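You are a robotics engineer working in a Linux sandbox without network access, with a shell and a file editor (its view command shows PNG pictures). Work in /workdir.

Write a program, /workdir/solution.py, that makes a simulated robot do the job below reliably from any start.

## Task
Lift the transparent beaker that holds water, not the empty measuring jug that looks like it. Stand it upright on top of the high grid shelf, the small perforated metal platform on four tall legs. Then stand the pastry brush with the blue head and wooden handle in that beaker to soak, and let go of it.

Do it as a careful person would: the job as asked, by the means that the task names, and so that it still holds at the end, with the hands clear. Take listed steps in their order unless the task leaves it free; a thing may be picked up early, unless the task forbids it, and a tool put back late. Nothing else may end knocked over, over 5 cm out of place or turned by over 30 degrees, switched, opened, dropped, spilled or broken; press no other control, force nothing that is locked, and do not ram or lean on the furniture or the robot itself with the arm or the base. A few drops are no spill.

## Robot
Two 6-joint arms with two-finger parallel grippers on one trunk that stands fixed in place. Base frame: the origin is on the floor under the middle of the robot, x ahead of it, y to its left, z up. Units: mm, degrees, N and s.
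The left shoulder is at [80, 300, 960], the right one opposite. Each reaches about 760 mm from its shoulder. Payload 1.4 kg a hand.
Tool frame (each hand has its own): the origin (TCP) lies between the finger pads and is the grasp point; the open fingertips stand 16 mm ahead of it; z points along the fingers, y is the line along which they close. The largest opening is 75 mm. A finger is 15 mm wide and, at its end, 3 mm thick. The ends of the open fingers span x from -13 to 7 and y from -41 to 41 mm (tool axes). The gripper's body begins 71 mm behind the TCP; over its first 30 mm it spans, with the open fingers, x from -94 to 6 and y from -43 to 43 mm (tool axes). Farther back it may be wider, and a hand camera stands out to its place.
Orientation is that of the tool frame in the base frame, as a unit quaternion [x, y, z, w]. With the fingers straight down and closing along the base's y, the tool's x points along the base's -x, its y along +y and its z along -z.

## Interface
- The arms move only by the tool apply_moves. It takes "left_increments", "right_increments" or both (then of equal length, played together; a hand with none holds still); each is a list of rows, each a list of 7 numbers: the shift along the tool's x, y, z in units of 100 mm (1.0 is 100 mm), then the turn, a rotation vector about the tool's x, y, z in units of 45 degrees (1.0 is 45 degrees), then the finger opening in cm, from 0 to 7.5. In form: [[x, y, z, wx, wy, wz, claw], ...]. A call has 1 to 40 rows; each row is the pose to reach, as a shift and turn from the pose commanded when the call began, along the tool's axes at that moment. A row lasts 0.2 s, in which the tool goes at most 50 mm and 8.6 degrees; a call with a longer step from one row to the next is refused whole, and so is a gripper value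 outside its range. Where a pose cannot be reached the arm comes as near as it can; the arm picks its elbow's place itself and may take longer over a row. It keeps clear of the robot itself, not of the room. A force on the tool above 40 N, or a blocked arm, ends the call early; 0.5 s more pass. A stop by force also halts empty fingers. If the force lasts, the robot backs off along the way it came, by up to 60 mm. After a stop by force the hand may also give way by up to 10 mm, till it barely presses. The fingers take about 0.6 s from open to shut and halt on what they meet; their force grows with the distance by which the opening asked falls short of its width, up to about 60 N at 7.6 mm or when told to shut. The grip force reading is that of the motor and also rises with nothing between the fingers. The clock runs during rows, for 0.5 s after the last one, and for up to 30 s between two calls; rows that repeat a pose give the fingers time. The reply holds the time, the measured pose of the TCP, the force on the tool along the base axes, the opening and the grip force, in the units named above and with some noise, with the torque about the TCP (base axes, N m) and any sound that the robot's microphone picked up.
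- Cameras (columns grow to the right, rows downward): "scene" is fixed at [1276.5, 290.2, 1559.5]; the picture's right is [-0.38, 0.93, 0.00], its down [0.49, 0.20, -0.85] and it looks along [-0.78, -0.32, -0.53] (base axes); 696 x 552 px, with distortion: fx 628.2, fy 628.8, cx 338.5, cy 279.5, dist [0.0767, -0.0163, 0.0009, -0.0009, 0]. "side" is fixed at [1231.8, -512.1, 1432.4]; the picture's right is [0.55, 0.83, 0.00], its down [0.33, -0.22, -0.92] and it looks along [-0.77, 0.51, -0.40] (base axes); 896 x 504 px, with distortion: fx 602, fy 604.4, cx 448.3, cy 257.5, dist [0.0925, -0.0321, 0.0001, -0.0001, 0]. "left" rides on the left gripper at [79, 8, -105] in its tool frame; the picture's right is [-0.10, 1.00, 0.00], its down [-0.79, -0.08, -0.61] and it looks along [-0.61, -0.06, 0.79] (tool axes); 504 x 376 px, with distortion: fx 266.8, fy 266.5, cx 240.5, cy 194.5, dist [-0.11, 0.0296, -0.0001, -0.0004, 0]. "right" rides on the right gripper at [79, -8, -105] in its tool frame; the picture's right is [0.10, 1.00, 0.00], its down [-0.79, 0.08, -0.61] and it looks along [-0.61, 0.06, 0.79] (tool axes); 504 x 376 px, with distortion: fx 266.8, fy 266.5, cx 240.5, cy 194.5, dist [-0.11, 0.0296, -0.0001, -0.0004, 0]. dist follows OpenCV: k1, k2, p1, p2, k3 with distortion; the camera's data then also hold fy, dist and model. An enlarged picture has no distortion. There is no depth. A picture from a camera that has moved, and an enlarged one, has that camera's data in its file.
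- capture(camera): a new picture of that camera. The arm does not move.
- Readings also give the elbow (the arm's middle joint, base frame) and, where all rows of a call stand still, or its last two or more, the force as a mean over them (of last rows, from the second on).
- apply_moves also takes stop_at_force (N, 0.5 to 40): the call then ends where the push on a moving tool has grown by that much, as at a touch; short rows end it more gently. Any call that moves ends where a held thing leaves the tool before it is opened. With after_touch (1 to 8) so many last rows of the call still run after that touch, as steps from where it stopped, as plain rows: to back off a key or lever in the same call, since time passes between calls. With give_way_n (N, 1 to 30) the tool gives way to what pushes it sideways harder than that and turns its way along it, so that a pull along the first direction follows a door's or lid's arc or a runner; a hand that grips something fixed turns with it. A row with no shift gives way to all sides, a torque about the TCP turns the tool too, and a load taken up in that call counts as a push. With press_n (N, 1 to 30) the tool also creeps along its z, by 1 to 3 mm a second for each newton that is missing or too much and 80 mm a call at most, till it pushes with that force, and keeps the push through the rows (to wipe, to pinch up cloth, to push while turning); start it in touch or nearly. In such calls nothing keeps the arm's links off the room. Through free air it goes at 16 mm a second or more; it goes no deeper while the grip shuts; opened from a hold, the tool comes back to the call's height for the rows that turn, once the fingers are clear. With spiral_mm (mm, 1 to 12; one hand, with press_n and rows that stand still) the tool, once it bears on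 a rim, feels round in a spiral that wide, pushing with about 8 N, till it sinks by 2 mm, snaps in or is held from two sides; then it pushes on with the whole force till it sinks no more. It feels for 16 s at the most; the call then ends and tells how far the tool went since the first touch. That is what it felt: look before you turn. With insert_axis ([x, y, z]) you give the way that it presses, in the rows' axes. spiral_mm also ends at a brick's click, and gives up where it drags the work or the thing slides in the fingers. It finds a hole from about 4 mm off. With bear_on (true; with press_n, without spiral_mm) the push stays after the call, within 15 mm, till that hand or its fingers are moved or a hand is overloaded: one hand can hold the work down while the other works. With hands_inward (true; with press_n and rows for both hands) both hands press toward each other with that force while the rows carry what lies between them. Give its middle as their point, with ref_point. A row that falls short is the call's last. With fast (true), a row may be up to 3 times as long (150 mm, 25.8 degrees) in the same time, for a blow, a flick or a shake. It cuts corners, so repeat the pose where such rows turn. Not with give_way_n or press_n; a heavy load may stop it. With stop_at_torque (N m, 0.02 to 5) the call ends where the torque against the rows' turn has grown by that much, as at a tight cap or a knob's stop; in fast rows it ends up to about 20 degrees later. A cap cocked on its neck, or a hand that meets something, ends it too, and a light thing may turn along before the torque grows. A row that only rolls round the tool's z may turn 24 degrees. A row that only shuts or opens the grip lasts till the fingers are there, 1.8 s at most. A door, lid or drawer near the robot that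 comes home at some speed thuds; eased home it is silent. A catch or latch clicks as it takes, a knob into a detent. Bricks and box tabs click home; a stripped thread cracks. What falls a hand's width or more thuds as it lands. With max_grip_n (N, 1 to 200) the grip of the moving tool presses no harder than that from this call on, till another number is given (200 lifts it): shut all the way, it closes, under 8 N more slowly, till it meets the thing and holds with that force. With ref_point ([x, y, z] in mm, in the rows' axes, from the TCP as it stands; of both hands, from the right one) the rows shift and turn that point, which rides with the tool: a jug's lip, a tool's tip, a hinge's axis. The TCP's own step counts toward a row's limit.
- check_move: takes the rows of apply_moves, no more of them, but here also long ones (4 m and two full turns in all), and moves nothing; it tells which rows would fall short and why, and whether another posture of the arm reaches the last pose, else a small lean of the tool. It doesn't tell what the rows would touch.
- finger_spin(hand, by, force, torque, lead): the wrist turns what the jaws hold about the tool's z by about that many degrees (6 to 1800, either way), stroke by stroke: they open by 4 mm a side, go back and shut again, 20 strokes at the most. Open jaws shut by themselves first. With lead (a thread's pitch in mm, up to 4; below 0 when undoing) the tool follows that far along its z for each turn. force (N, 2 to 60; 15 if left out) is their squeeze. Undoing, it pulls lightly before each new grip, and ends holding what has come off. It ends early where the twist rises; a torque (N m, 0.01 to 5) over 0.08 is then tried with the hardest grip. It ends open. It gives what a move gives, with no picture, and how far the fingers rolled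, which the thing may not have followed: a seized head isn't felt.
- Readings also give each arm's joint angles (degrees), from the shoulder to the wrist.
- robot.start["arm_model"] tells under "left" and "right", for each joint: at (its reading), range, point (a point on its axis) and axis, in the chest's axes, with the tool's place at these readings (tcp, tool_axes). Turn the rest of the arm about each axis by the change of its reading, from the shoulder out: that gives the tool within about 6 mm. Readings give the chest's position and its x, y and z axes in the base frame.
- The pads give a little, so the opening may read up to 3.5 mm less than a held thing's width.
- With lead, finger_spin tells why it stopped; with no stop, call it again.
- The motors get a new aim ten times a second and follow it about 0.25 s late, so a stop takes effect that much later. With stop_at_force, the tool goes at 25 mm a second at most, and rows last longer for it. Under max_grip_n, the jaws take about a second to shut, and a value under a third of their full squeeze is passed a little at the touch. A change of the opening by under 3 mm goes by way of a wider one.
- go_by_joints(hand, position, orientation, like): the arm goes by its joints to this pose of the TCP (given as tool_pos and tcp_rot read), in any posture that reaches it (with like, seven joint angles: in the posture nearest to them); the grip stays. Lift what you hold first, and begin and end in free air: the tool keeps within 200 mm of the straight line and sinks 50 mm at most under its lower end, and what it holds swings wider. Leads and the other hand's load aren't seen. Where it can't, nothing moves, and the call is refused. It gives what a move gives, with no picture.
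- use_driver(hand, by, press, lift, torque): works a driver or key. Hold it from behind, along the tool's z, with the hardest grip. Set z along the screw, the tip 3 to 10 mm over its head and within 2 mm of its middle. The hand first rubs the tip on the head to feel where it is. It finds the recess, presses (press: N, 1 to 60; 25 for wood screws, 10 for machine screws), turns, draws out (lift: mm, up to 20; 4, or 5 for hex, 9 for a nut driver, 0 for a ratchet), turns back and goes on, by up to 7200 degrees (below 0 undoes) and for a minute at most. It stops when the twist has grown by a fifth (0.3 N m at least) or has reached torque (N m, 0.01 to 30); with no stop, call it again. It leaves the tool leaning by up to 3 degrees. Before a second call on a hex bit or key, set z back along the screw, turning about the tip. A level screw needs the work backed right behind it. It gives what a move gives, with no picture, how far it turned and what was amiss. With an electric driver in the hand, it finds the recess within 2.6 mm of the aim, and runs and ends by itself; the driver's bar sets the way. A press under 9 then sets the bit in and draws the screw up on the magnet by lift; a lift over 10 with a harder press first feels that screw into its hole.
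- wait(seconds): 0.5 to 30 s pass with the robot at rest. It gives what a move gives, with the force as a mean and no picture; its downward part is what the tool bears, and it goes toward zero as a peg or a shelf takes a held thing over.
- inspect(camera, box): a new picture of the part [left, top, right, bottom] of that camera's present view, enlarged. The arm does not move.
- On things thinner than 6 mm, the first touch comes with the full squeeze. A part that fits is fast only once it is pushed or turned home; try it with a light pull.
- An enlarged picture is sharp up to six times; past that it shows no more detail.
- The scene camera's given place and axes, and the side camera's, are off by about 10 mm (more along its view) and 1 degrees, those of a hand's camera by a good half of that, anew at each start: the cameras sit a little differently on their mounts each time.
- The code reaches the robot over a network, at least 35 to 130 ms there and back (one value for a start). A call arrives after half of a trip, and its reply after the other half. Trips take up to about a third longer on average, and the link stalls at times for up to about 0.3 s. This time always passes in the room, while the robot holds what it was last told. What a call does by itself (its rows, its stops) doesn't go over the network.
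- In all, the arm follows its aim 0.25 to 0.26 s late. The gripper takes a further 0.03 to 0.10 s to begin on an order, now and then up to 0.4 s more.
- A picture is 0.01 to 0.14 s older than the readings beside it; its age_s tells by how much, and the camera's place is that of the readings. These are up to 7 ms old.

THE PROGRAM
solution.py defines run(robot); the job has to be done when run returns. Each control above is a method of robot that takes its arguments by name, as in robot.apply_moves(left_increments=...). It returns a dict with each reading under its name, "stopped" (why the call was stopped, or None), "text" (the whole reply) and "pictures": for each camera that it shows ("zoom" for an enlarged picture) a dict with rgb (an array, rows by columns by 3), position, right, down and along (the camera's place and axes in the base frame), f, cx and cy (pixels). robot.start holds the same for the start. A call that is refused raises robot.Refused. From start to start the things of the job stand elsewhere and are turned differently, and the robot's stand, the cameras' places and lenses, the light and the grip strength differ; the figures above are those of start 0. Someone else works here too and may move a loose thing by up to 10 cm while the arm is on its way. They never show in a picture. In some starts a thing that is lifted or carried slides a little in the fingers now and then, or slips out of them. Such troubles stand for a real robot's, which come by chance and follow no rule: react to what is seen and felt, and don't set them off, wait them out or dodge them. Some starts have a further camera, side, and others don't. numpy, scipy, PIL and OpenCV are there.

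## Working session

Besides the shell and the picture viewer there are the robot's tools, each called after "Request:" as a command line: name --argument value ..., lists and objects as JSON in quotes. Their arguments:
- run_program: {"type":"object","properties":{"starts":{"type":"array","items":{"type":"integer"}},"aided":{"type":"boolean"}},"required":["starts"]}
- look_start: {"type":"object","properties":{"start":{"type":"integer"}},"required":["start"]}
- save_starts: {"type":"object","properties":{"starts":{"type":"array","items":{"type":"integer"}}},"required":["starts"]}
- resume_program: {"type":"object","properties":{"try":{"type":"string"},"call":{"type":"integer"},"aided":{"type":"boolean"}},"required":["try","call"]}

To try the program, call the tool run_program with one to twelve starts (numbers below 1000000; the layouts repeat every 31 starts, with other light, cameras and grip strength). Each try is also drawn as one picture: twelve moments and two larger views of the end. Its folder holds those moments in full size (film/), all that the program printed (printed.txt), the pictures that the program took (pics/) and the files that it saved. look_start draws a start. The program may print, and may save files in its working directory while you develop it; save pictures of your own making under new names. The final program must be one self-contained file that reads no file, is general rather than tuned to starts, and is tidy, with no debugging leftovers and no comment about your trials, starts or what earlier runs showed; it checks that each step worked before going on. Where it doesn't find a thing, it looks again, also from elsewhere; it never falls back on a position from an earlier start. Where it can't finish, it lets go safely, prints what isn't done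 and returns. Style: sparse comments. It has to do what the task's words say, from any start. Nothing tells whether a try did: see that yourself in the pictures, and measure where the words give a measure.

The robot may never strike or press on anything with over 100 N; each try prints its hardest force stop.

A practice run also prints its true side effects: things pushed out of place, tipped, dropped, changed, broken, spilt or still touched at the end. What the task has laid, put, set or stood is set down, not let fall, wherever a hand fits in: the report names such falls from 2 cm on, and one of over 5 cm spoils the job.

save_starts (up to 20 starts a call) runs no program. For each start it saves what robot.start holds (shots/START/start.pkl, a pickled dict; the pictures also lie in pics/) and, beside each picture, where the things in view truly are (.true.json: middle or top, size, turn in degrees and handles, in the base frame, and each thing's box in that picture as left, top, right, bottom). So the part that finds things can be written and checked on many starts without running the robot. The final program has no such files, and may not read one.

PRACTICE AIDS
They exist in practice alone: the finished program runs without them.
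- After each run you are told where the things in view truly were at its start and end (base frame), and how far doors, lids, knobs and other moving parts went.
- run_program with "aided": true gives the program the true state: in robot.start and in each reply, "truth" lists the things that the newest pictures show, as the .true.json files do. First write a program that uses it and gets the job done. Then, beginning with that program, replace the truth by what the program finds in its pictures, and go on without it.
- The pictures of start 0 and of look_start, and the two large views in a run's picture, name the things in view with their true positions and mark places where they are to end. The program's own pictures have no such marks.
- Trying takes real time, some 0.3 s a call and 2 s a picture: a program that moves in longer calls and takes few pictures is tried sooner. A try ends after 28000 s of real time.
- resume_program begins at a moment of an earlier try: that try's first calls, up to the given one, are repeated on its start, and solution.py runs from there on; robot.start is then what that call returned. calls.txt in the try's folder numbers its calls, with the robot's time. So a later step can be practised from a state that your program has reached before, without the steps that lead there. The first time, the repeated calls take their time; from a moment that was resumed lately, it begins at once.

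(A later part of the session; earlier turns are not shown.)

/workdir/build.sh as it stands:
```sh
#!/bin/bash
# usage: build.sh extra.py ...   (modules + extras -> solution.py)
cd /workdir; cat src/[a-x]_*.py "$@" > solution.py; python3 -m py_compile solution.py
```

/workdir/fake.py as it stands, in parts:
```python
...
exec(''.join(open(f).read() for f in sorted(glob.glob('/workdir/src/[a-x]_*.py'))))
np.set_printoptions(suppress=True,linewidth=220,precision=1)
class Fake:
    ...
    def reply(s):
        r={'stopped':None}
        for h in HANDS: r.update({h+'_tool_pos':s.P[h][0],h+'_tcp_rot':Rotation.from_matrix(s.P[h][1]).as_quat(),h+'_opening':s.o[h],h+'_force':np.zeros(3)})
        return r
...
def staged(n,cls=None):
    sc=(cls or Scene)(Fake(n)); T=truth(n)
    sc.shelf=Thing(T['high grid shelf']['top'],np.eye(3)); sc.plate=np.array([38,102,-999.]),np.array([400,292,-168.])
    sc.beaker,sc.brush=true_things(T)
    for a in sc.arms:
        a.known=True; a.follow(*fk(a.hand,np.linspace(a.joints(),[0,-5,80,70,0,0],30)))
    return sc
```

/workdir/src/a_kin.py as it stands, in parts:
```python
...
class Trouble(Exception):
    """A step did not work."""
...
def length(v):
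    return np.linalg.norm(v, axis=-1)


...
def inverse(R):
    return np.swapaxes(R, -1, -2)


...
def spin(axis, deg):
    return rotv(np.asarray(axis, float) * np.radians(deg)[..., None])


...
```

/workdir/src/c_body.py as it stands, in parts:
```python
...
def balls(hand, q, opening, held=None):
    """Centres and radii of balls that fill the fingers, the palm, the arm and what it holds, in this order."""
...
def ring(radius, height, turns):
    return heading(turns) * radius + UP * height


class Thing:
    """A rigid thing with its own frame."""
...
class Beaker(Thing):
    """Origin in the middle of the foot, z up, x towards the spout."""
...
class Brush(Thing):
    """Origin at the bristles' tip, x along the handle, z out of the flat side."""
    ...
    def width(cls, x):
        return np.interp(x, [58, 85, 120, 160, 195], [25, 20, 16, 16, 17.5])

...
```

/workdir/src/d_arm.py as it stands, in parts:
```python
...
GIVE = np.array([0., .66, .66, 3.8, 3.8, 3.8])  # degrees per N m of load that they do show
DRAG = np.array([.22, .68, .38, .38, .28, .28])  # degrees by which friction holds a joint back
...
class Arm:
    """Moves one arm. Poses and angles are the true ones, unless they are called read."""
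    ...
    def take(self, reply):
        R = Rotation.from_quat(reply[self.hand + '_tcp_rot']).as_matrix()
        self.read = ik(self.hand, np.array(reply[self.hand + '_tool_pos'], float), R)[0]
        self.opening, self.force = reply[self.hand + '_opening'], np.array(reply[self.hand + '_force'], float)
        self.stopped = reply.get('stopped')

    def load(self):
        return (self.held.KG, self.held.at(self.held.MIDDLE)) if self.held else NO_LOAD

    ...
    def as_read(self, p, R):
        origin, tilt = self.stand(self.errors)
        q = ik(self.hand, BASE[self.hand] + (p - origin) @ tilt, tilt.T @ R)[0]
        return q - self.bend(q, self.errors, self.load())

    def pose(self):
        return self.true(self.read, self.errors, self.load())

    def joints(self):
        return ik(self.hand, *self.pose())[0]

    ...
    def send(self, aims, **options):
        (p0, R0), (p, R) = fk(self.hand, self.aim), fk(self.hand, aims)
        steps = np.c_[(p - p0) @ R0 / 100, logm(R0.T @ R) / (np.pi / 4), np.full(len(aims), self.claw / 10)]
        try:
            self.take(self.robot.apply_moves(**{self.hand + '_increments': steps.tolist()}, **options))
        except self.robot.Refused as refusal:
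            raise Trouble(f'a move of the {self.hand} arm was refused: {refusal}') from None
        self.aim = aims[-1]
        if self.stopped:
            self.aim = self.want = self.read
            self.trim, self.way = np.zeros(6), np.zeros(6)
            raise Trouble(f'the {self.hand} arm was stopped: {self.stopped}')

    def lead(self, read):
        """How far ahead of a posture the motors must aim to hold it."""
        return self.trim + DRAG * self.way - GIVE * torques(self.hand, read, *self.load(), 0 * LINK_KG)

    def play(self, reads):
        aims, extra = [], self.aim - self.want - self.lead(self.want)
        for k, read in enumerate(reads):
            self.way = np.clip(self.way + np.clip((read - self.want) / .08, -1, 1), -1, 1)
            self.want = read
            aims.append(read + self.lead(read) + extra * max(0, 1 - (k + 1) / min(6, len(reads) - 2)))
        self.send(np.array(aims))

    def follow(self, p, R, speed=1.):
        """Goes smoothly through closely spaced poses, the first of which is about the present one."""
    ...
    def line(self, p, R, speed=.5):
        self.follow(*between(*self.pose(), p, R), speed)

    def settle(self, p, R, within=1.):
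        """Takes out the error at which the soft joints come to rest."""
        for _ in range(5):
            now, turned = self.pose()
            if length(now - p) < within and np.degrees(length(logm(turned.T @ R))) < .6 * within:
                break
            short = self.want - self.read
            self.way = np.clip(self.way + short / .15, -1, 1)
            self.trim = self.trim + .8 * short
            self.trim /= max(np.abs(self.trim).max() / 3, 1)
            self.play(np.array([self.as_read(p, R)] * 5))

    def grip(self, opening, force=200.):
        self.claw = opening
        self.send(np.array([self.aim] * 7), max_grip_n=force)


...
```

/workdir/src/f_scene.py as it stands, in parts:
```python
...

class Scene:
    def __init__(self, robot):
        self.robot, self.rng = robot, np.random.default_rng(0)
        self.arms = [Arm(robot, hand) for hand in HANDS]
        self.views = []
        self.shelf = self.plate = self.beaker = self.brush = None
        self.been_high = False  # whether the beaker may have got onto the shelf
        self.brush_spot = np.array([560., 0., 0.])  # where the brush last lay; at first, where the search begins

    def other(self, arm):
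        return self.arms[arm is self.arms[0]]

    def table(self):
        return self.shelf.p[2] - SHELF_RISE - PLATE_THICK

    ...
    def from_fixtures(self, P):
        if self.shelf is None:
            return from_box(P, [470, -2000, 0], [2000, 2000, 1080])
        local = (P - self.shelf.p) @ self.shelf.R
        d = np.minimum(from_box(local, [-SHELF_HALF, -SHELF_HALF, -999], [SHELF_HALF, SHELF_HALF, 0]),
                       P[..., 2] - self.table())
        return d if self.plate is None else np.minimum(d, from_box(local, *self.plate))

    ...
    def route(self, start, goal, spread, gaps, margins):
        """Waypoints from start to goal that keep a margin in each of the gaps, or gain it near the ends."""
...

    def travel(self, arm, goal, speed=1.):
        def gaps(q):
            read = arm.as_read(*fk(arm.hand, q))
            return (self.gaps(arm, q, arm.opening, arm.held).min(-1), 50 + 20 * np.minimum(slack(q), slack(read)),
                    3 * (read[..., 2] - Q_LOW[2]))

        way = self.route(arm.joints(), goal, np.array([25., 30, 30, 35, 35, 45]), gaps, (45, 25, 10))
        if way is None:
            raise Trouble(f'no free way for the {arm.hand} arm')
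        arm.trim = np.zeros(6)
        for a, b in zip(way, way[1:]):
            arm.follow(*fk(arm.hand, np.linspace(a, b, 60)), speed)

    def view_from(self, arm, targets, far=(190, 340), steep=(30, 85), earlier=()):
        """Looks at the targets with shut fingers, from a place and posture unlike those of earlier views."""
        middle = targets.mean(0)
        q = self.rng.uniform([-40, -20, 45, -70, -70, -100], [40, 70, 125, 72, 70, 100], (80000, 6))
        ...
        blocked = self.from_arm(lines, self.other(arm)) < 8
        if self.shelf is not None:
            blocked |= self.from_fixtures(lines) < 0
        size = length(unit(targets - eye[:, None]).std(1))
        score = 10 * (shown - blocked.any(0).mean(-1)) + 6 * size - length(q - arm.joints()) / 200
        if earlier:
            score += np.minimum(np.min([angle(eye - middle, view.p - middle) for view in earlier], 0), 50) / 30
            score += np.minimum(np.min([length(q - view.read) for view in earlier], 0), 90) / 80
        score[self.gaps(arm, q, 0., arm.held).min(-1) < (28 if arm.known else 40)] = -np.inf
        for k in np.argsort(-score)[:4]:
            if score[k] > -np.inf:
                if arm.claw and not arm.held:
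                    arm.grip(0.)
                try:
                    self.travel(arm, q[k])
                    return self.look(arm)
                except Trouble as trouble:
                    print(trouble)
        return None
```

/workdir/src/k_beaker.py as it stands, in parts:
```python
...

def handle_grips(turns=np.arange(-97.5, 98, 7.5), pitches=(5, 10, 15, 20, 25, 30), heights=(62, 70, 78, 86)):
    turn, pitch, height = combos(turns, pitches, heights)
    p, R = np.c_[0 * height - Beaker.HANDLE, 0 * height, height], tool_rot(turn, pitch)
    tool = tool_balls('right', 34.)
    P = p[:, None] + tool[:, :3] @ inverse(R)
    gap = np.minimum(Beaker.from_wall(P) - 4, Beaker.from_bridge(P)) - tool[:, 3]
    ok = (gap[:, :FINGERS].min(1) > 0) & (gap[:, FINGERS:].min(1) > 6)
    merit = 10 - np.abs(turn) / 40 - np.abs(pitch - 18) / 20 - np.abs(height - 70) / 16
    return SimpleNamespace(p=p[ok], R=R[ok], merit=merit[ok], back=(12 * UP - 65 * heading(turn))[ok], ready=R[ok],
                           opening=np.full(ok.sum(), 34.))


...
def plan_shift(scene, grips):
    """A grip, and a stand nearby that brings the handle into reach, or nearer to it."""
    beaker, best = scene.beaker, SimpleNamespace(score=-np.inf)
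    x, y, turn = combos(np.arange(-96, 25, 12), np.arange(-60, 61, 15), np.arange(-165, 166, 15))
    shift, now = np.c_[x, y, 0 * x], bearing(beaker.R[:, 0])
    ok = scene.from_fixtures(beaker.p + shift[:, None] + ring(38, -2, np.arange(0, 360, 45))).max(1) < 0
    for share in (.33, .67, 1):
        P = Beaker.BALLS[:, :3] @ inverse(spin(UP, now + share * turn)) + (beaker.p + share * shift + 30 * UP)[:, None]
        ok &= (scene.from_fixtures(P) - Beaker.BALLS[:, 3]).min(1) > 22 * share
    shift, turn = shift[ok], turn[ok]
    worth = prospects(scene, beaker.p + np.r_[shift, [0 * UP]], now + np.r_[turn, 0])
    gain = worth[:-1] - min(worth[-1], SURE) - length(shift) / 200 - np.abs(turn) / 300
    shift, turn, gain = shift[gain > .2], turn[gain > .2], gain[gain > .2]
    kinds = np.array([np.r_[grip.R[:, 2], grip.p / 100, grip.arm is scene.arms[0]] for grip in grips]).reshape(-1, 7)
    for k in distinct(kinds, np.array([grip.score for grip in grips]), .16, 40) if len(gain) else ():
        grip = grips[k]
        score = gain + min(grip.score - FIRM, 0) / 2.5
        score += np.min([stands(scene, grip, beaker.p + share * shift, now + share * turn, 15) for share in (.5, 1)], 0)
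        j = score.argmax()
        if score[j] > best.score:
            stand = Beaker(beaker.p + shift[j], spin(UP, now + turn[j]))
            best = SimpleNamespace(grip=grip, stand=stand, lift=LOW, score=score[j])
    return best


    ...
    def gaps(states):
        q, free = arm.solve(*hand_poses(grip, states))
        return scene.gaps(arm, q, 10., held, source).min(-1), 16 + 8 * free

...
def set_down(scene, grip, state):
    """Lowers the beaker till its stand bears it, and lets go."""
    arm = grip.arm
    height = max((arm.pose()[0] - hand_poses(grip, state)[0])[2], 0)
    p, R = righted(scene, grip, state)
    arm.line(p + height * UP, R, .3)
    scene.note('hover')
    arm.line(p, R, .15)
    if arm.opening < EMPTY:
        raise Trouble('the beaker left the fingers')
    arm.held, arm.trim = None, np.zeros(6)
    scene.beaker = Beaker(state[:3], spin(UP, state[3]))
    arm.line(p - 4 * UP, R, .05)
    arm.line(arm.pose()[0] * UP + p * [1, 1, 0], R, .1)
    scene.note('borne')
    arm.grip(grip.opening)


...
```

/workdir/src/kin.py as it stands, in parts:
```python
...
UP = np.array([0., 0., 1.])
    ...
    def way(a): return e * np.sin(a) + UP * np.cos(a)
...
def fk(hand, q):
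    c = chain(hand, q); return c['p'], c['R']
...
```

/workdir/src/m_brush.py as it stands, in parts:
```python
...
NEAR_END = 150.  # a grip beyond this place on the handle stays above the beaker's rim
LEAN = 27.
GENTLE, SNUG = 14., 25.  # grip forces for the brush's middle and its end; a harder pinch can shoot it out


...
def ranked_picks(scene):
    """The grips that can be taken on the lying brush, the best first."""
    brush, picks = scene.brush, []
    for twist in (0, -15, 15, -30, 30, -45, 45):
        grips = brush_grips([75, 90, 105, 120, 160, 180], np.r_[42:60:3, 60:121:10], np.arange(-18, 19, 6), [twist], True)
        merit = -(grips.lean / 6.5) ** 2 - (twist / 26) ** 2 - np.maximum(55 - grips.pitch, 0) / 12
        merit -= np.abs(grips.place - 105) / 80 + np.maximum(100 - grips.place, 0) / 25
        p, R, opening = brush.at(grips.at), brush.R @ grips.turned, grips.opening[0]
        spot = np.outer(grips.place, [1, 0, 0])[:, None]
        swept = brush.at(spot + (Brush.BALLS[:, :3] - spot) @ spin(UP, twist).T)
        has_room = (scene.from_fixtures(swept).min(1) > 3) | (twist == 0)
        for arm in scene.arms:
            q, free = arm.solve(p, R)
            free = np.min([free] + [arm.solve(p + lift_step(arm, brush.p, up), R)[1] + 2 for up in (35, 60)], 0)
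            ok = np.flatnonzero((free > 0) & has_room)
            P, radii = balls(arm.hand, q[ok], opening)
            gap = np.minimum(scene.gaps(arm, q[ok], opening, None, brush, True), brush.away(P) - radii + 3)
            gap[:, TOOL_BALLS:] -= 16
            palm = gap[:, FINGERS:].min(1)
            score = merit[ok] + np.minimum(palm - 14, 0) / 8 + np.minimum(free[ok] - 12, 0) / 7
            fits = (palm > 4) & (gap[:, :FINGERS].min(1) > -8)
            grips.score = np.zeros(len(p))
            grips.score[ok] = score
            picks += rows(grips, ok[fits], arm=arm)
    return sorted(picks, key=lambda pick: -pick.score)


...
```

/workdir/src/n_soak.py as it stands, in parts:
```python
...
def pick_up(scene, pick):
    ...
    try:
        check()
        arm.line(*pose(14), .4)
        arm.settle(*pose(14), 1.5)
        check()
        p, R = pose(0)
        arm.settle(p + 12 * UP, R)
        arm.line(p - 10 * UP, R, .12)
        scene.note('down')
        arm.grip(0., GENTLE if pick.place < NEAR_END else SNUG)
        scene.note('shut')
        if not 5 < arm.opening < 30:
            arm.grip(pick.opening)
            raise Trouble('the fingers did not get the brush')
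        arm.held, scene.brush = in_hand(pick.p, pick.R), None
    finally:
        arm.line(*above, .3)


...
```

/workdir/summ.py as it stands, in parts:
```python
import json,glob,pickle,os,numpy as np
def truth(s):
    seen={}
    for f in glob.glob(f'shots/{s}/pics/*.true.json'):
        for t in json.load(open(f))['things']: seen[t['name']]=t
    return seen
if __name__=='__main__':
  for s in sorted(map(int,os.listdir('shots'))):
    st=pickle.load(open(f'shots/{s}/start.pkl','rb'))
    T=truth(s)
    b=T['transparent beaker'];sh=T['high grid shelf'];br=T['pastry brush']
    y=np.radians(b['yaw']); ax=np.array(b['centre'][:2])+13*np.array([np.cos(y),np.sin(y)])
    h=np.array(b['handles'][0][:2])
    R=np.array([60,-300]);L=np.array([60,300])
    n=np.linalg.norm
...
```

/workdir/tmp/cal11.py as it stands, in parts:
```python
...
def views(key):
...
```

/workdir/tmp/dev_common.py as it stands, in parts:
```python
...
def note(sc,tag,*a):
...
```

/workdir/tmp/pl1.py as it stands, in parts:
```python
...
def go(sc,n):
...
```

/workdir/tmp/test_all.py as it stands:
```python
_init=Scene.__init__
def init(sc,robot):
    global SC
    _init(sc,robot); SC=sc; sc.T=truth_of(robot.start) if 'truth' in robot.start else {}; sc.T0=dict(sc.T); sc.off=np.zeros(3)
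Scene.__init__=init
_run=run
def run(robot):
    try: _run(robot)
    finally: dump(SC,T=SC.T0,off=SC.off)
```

View /workdir/runs/028_start18/film.png

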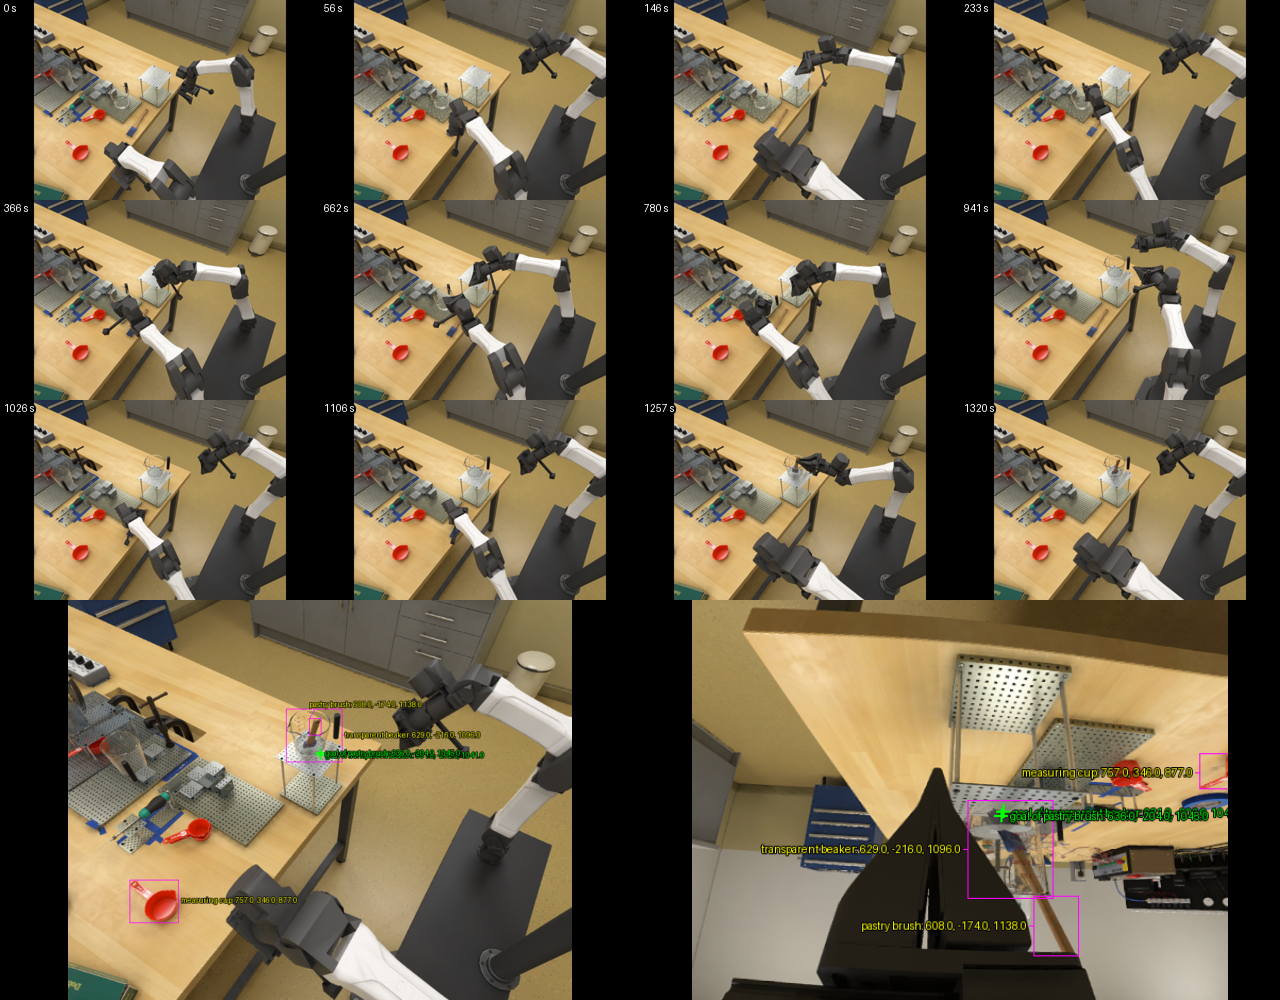

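```bash
cd /workdir && python - <<'E'
import re
def sub(f,a,b):
    s=open(f).read(); assert s.count(a)==1,(f,a,s.count(a)); open(f,'w').write(s.replace(a,b))
f='src/d_arm.py'
sub(f,"""        self.stopped = reply.get('stopped')
""","")
sub(f,"""            self.take(self.robot.apply_moves(**{self.hand + '_increments': steps.tolist()}, **options))
""","""            reply = self.robot.apply_moves(**{self.hand + '_increments': steps.tolist()}, **options)
""")
sub(f,"""        self.aim = aims[-1]
        if self.stopped:
            self.aim = self.want = self.read
            self.trim, self.way = np.zeros(6), np.zeros(6)
            raise Trouble(f'the {self.hand} arm was stopped: {self.stopped}')
""","""        self.take(reply)
        self.aim = aims[-1]
        if reply['stopped']:
            self.start_over()
            self.aim = self.read
            raise Trouble(f'the {self.hand} arm was stopped: {reply["stopped"]}')
        if 'out of reach' in reply['text']:
            self.start_over()
            raise Trouble(f'the {self.hand} arm could not reach a pose')

    def start_over(self):
        \"\"\"After a call that ended early, takes the robot's command to be what holds the arm where it is.\"\"\"
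        self.trim, self.way, self.want = np.zeros(6), np.zeros(6), self.read
        self.aim = self.read + self.lead(self.read)
""")
sub(f,"""            self.play(np.array([self.as_read(p, R)] * 5))
""","""            self.play(np.array([self.as_read(p, R)] * 5))
        if length(self.pose()[0] - p) > 8 + 2 * within:
            raise Trouble(f'the {self.hand} hand is held back')
""")
f='src/f_scene.py'
sub(f,"""        way = self.route(arm.joints(), goal, np.array([25., 30, 30, 35, 35, 45]), gaps, (45, 25, 10))
        if way is None:
            raise Trouble(f'no free way for the {arm.hand} arm')
        arm.trim = np.zeros(6)
        for a, b in zip(way, way[1:]):
            arm.follow(*fk(arm.hand, np.linspace(a, b, 60)), speed)
""","""        way = self.route(arm.joints(), goal, np.array([25., 30, 30, 35, 35, 45]), gaps, (45, 25, 10))
        if way is None:
            raise Trouble(f'no free way for the {arm.hand} arm')
        arm.trim = np.zeros(6)
        for a, b in zip(way, way[1:]):
            arm.follow(*fk(arm.hand, np.linspace(a, b, 60)))
            if np.abs(arm.read - arm.want).max() > 4:
                arm.start_over()
                raise Trouble(f'the {arm.hand} arm is off its way')
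""")
sub(f,"def travel(self, arm, goal, speed=1.):","def travel(self, arm, goal):")
sub(f,"""        score[self.gaps(arm, q, 0., arm.held).min(-1) < (28 if arm.known else 40)] = -np.inf
""","""        score[self.gaps(arm, q, arm.opening, arm.held).min(-1) < (28 if arm.known else 40)] = -np.inf
        if self.shelf is not None:
            P, radii = balls(arm.hand, q, arm.opening, arm.held)
            score[(P[..., 2] - radii).min(-1) < self.table() + CLUTTER] = -np.inf
""")
sub(f,"""                if arm.claw and not arm.held:
                    arm.grip(0.)
                try:
                    self.travel(arm, q[k])
""","""                try:
                    self.travel(arm, q[k])
                    if arm.claw:
                        arm.grip(0.)
""")
sub(f,"""class Scene:
""","""CLUTTER = 85.  # other things on the table stay below this height


class Scene:
""")
f='src/k_beaker.py'
sub(f,"heights=(62, 70, 78, 86)","heights=(62, 70, 76)")
f='src/m_brush.py'
sub(f,"""GENTLE, SNUG = 14., 25.  # grip forces for the brush's middle and its end; a harder pinch can shoot it out
""","""WAIST = 122.  # the handle is narrowest here, so a pinch does not squeeze it along
SNUG = 25.  # the grip force for the brush
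""")
sub(f,"[75, 90, 105, 120, 160, 180]","[75, 90, 105, WAIST, 160, 180]")
sub(f,"np.abs(grips.place - 105) / 80 + np.maximum(100 - grips.place, 0) / 25","np.abs(grips.place - WAIST) / 80 + np.maximum(WAIST - grips.place, 0) / 40")
f='src/n_soak.py'
sub(f,"""        scene.note('down')
        arm.grip(0., GENTLE if pick.place < NEAR_END else SNUG)
""","""        arm.ease(p, R)
        scene.note('down')
        arm.grip(0., SNUG)
""")
sub(f,"if not 5 < arm.opening < 30:","if not 5 < arm.opening < Brush.width(pick.place) + 5:")
f='src/k_beaker.py'
sub(f,"    arm.line(arm.pose()[0] * UP + p * [1, 1, 0], R, .1)\n","    arm.ease(p, R)\n")
f='src/d_arm.py'
sub(f,"""    def grip(self""","""    def ease(self, p, R):
        \"\"\"Stops pressing down: aims at this pose, but only as low as the hand has got.\"\"\"
        self.line(np.r_[p[:2], self.pose()[0][2]], R, .1)

    def grip(self""")
s=open('tmp/test_all.py').read()
s=s.replace("_run=run\n","""class Spy:
    def __init__(s,robot): s.robot=robot
    def __getattr__(s,n): return getattr(s.robot,n)
    def apply_moves(s,**k):
        r=s.robot.apply_moves(**k); s.r=r
        return r
_send=Arm.send
def send(arm,aims,**o):
    arm.robot.r=None; old=arm.aim
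    try: _send(arm,aims,**o)
    except Trouble:
        r=arm.robot.r
        if r: print('   !! t=%.0f'%r['time'],' | '.join(l for l in r['text'].split('\\n') if 'out of reach' in l)[:200],'from',old,'to',aims[-1],len(aims),'read',arm.read,'F',arm.force,'other',SC.other(arm).read)
        raise
Arm.send=send
_run=run
""").replace("try: _run(robot)","try: _run(Spy(robot))")
open('tmp/test_all.py','w').write(s)
s=open('fake.py').read().replace("r={'stopped':None}","r={'stopped':None,'text':''}"); open('fake.py','w').write(s)
E
grep -n "stopped" src/*.py | grep -v "kin.py\|mv0\|vis0"
cat > tmp/q5.py <<'E'
import sys; sys.path.insert(0,'.'); sys.path.insert(0,'tmp')
from pl1 import *
for s,p,y in ((8,[719,-21.7,871.8],174),(1,[652.6,-25.7,877.5],-130)):
    D=pickle.load(open(f'runs/028_start{s}/views.pkl','rb')); sc=staged(s); sc.brush=None
    for a,e in zip(sc.arms,D['errors']): a.errors=e
    sc.shelf=Thing(*D['shelf']); sc.plate=D['plate']; sc.beaker=Beaker(np.array(p)+D['off'],spin(UP,y)); print(sc.beaker.p,sc.table()+13)
    go(sc,s)
E
python tmp/q5.py
```

```text
src/d_arm.py:77:        if reply['stopped']:
src/d_arm.py:80:            raise Trouble(f'the {self.hand} arm was stopped: {reply["stopped"]}')
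[719.7 -21.8 870.1] 872.3527955787015
8 [719.7 -21.8] 174
    0.6 SHIFT right 24.0 pitch 20 5.0 4.5 q3 31 to [707.7 -36.8] 174 !! the right hand is held back
    0.6 SHIFT right 24.0 pitch 20 5.0 4.5 q3 31 to [707.7 -36.8] 174 !! the right hand is held back
    0.6 SHIFT right 24.0 pitch 20 5.0 4.5 q3 31 to [707.7 -36.8] 174 !! the right hand is held back
    0.6 SHIFT right 24.0 pitch 20 5.0 4.5 q3 31 to [707.7 -36.8] 174 !! the right hand is held back
    0.6 SHIFT right 24.0 pitch 20 5.0 4.5 q3 31 to [707.7 -36.8] 174 !! the right hand is held back
    0.6 SHIFT right 24.0 pitch 20 5.0 4.5 q3 31 to [707.7 -36.8] 174 !! the right hand is held back
[652.6 -26.9 878.4] 873.6192175372348
1 [652.6 -26.9] -130
    6.3 shelf right 24.0 pitch 30 6.3 6.3 q3 62 to [ 581.2 -252.9] -135 !! the right hand is held back
    6.3 shelf right 24.0 pitch 30 6.3 6.3 q3 62 to [ 581.2 -252.9] -135 !! the right hand is held back
    6.3 shelf right 24.0 pitch 30 6.3 6.3 q3 62 to [ 581.2 -252.9] -135 !! the right hand is held back
    6.3 shelf right 24.0 pitch 30 6.3 6.3 q3 62 to [ 581.2 -252.9] -135 !! the right hand is held back
    6.3 shelf right 24.0 pitch 30 6.3 6.3 q3 62 to [ 581.2 -252.9] -135 !! the right hand is held back
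    6.3 shelf right 24.0 pitch 30 6.3 6.3 q3 62 to [ 581.2 -252.9] -135 !! the right hand is held back
```

```bash
cd /workdir && python - <<'E'
def sub(f,a,b):
    s=open(f).read(); assert s.count(a)==1,(f,a,s.count(a)); open(f,'w').write(s.replace(a,b))
f='src/k_beaker.py'
sub(f,"""    ok = scene.from_fixtures(beaker.p + shift[:, None] + ring(38, -2, np.arange(0, 360, 45))).max(1) < 0
    for share in (.33, .67, 1):
        P = Beaker.BALLS[:, :3] @ inverse(spin(UP, now + share * turn)) + (beaker.p + share * shift + 30 * UP)[:, None]
""","""    foot = beaker.p - scene.from_fixtures(beaker.p + 7 * UP) * UP + 7 * UP
    ok = scene.from_fixtures(foot + shift[:, None] + ring(38, -2, np.arange(0, 360, 45))).max(1) < 0
    for share in (.33, .67, 1):
        P = Beaker.BALLS[:, :3] @ inverse(spin(UP, now + share * turn)) + (foot + share * shift + 30 * UP)[:, None]
""")
sub('fake.py',"np.set_printoptions","GIVE=GIVE*0; DRAG=DRAG*0\nnp.set_printoptions")
sub('fake.py',"np.array([38,102,-999.]),np.array([400,292,-168.])","np.array([36.5,100,-999.]),np.array([300,295,-168.])")
E
python tmp/q5.py; (python tmp/pl1.py $(seq 0 15) > tmp/o0.txt & python tmp/pl1.py $(seq 16 30) > tmp/o1.txt; wait); cat tmp/o0.txt tmp/o1.txt | awk '/^[0-9]/{printf "\n%s:",$0; next}{printf " | %s %s %s p%s s%s q%s",$2,$3,$4,$6,$8,$10; if($0~/!!/) printf " FAIL"}'
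```

```text
[719.7 -21.8 870.1] 872.3527955787015
8 [719.7 -21.8] 174
    0.6 SHIFT right 24.0 pitch 20 5.0 4.5 q3 31 to [707.7 -36.8] 174 ok 0.7
    6.0 shelf right 24.0 pitch 25 6.0 6.0 q3 39 to [ 631.5 -201.7] 175 ok 1.0
[652.6 -26.9 878.4] 873.6192175372348
1 [652.6 -26.9] -130
    3.9 SHIFT left 24.0 pitch 15 2.6 2.6 q3 51 to [664.6 -11.9] -55 ok 0.9
    8.3 shelf right 34.0 pitch 20 8.4 8.3 q3 43 to [ 581.2 -252.9] -35 ok 1.1

0 [783.  -71.9] -4: | shelf right 34.0 p25 s9.6 q49
1 [681.1 -84.4] 173: | SHIFT right 24.0 p20 s4.5 q32 | SHIFT left 24.0 p17 s4.2 q39 | shelf right 34.0 p25 s8.7 q38
2 [774.8 -58. ] 91: | SHIFT right 24.0 p15 s1.1 q31 | shelf right 34.0 p20 s7.5 q81
3 [672.7  10.2] -100: | shelf left 34.0 p20 s8.2 q41
4 [750.  -5.] 0: | shelf right 34.0 p25 s9.6 q52
5 [704.9 -70.5] 47: | shelf right 34.0 p20 s7.4 q86
6 [763.7 -19.7] -26: | shelf right 34.0 p25 s8.7 q38
7 [700.5  12.4] -36: | shelf left 34.0 p25 s9.6 q84
8 [720.1 -23.4] 173: | SHIFT left 24.0 p15 s3.5 q37 | SHIFT left 24.0 p17 s4.1 q35 | SHIFT left 24.0 p15 s3.5 q38 | shelf right 34.0 p20 s7.5 q70
9 [733.6  12.2] -143: | SHIFT left 24.0 p17 s3.8 q32 | shelf left 34.0 p20 s8.4 q40
10 [704.2 -81.4] -20: | shelf right 34.0 p25 s9.6 q62
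11 [702.8 -38.5] -25: | shelf right 34.0 p25 s9.5 q46
12 [700.  45.] 0: | shelf right 34.0 p25 s9.6 q57
13 [700.  -5.] 0: | shelf right 34.0 p25 s9.6 q73
14 [750. -55.] 0: | shelf right 34.0 p25 s9.6 q66
15 [711.9 -18.3] -24: | shelf right 34.0 p25 s9.3 q48
16 [706.7 -92. ] -87: | SHIFT left 34.0 p25 s8.0 q32 | shelf right 34.0 p25 s9.6 q48
17 [700.  -5.] 0: | shelf right 34.0 p25 s9.6 q73
18 [764.4 -14.5] 106: | SHIFT left 24.0 p7 s-2.3 q31 | shelf right 34.0 p25 s8.3 q60
19 [709.  -90.8] 1: | shelf right 34.0 p25 s9.6 q88
20 [688.2 -64.5] -169: | SHIFT left 24.0 p15 s3.5 q36 | SHIFT left 34.0 p25 s8.0 q33 | shelf right 34.0 p25 s9.5 q56
21 [ 668.9 -102. ] -86: | SHIFT left 34.0 p25 s8.9 q42 | shelf right 34.0 p25 s9.6 q64
22 [750.  -5.] 0: | shelf right 34.0 p25 s9.6 q52
23 [751.9 -93.6] -104: | SHIFT right 24.0 p12 s0.1 q33 | shelf right 34.0 p20 s7.5 q39
24 [734.  -36.8] 1: | shelf right 34.0 p25 s9.6 q69
25 [687.  -14.2] -179: | SHIFT left 24.0 p17 s3.5 q29 | SHIFT left 24.0 p17 s4.2 q41 | shelf right 34.0 p25 s8.7 q47
26 [713.1 -34.1] -147: | SHIFT left 24.0 p15 s2.4 q34 | shelf left 34.0 p20 s8.6 q40
27 [717.8 -68.5] 25: | shelf right 34.0 p25 s8.9 q85
28 [793.6  46.4] 15: | shelf right 34.0 p20 s8.4 q31
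29 [679.9 -27.3] 159: | SHIFT left 24.0 p15 s3.3 q42 | SHIFT left 24.0 p20 s4.4 q39 | shelf right 34.0 p25 s9.5 q97
30 [707.   10.7] 177: | SHIFT left 24.0 p17 s3.5 q29 | SHIFT left 24.0 p15 s3.5 q67 | shelf right 34.0 p25 s9.1 q90
```

```bash
cd /workdir && ./build.sh tmp/dev_common.py tmp/test_all.py
```

```text
(no output)
```

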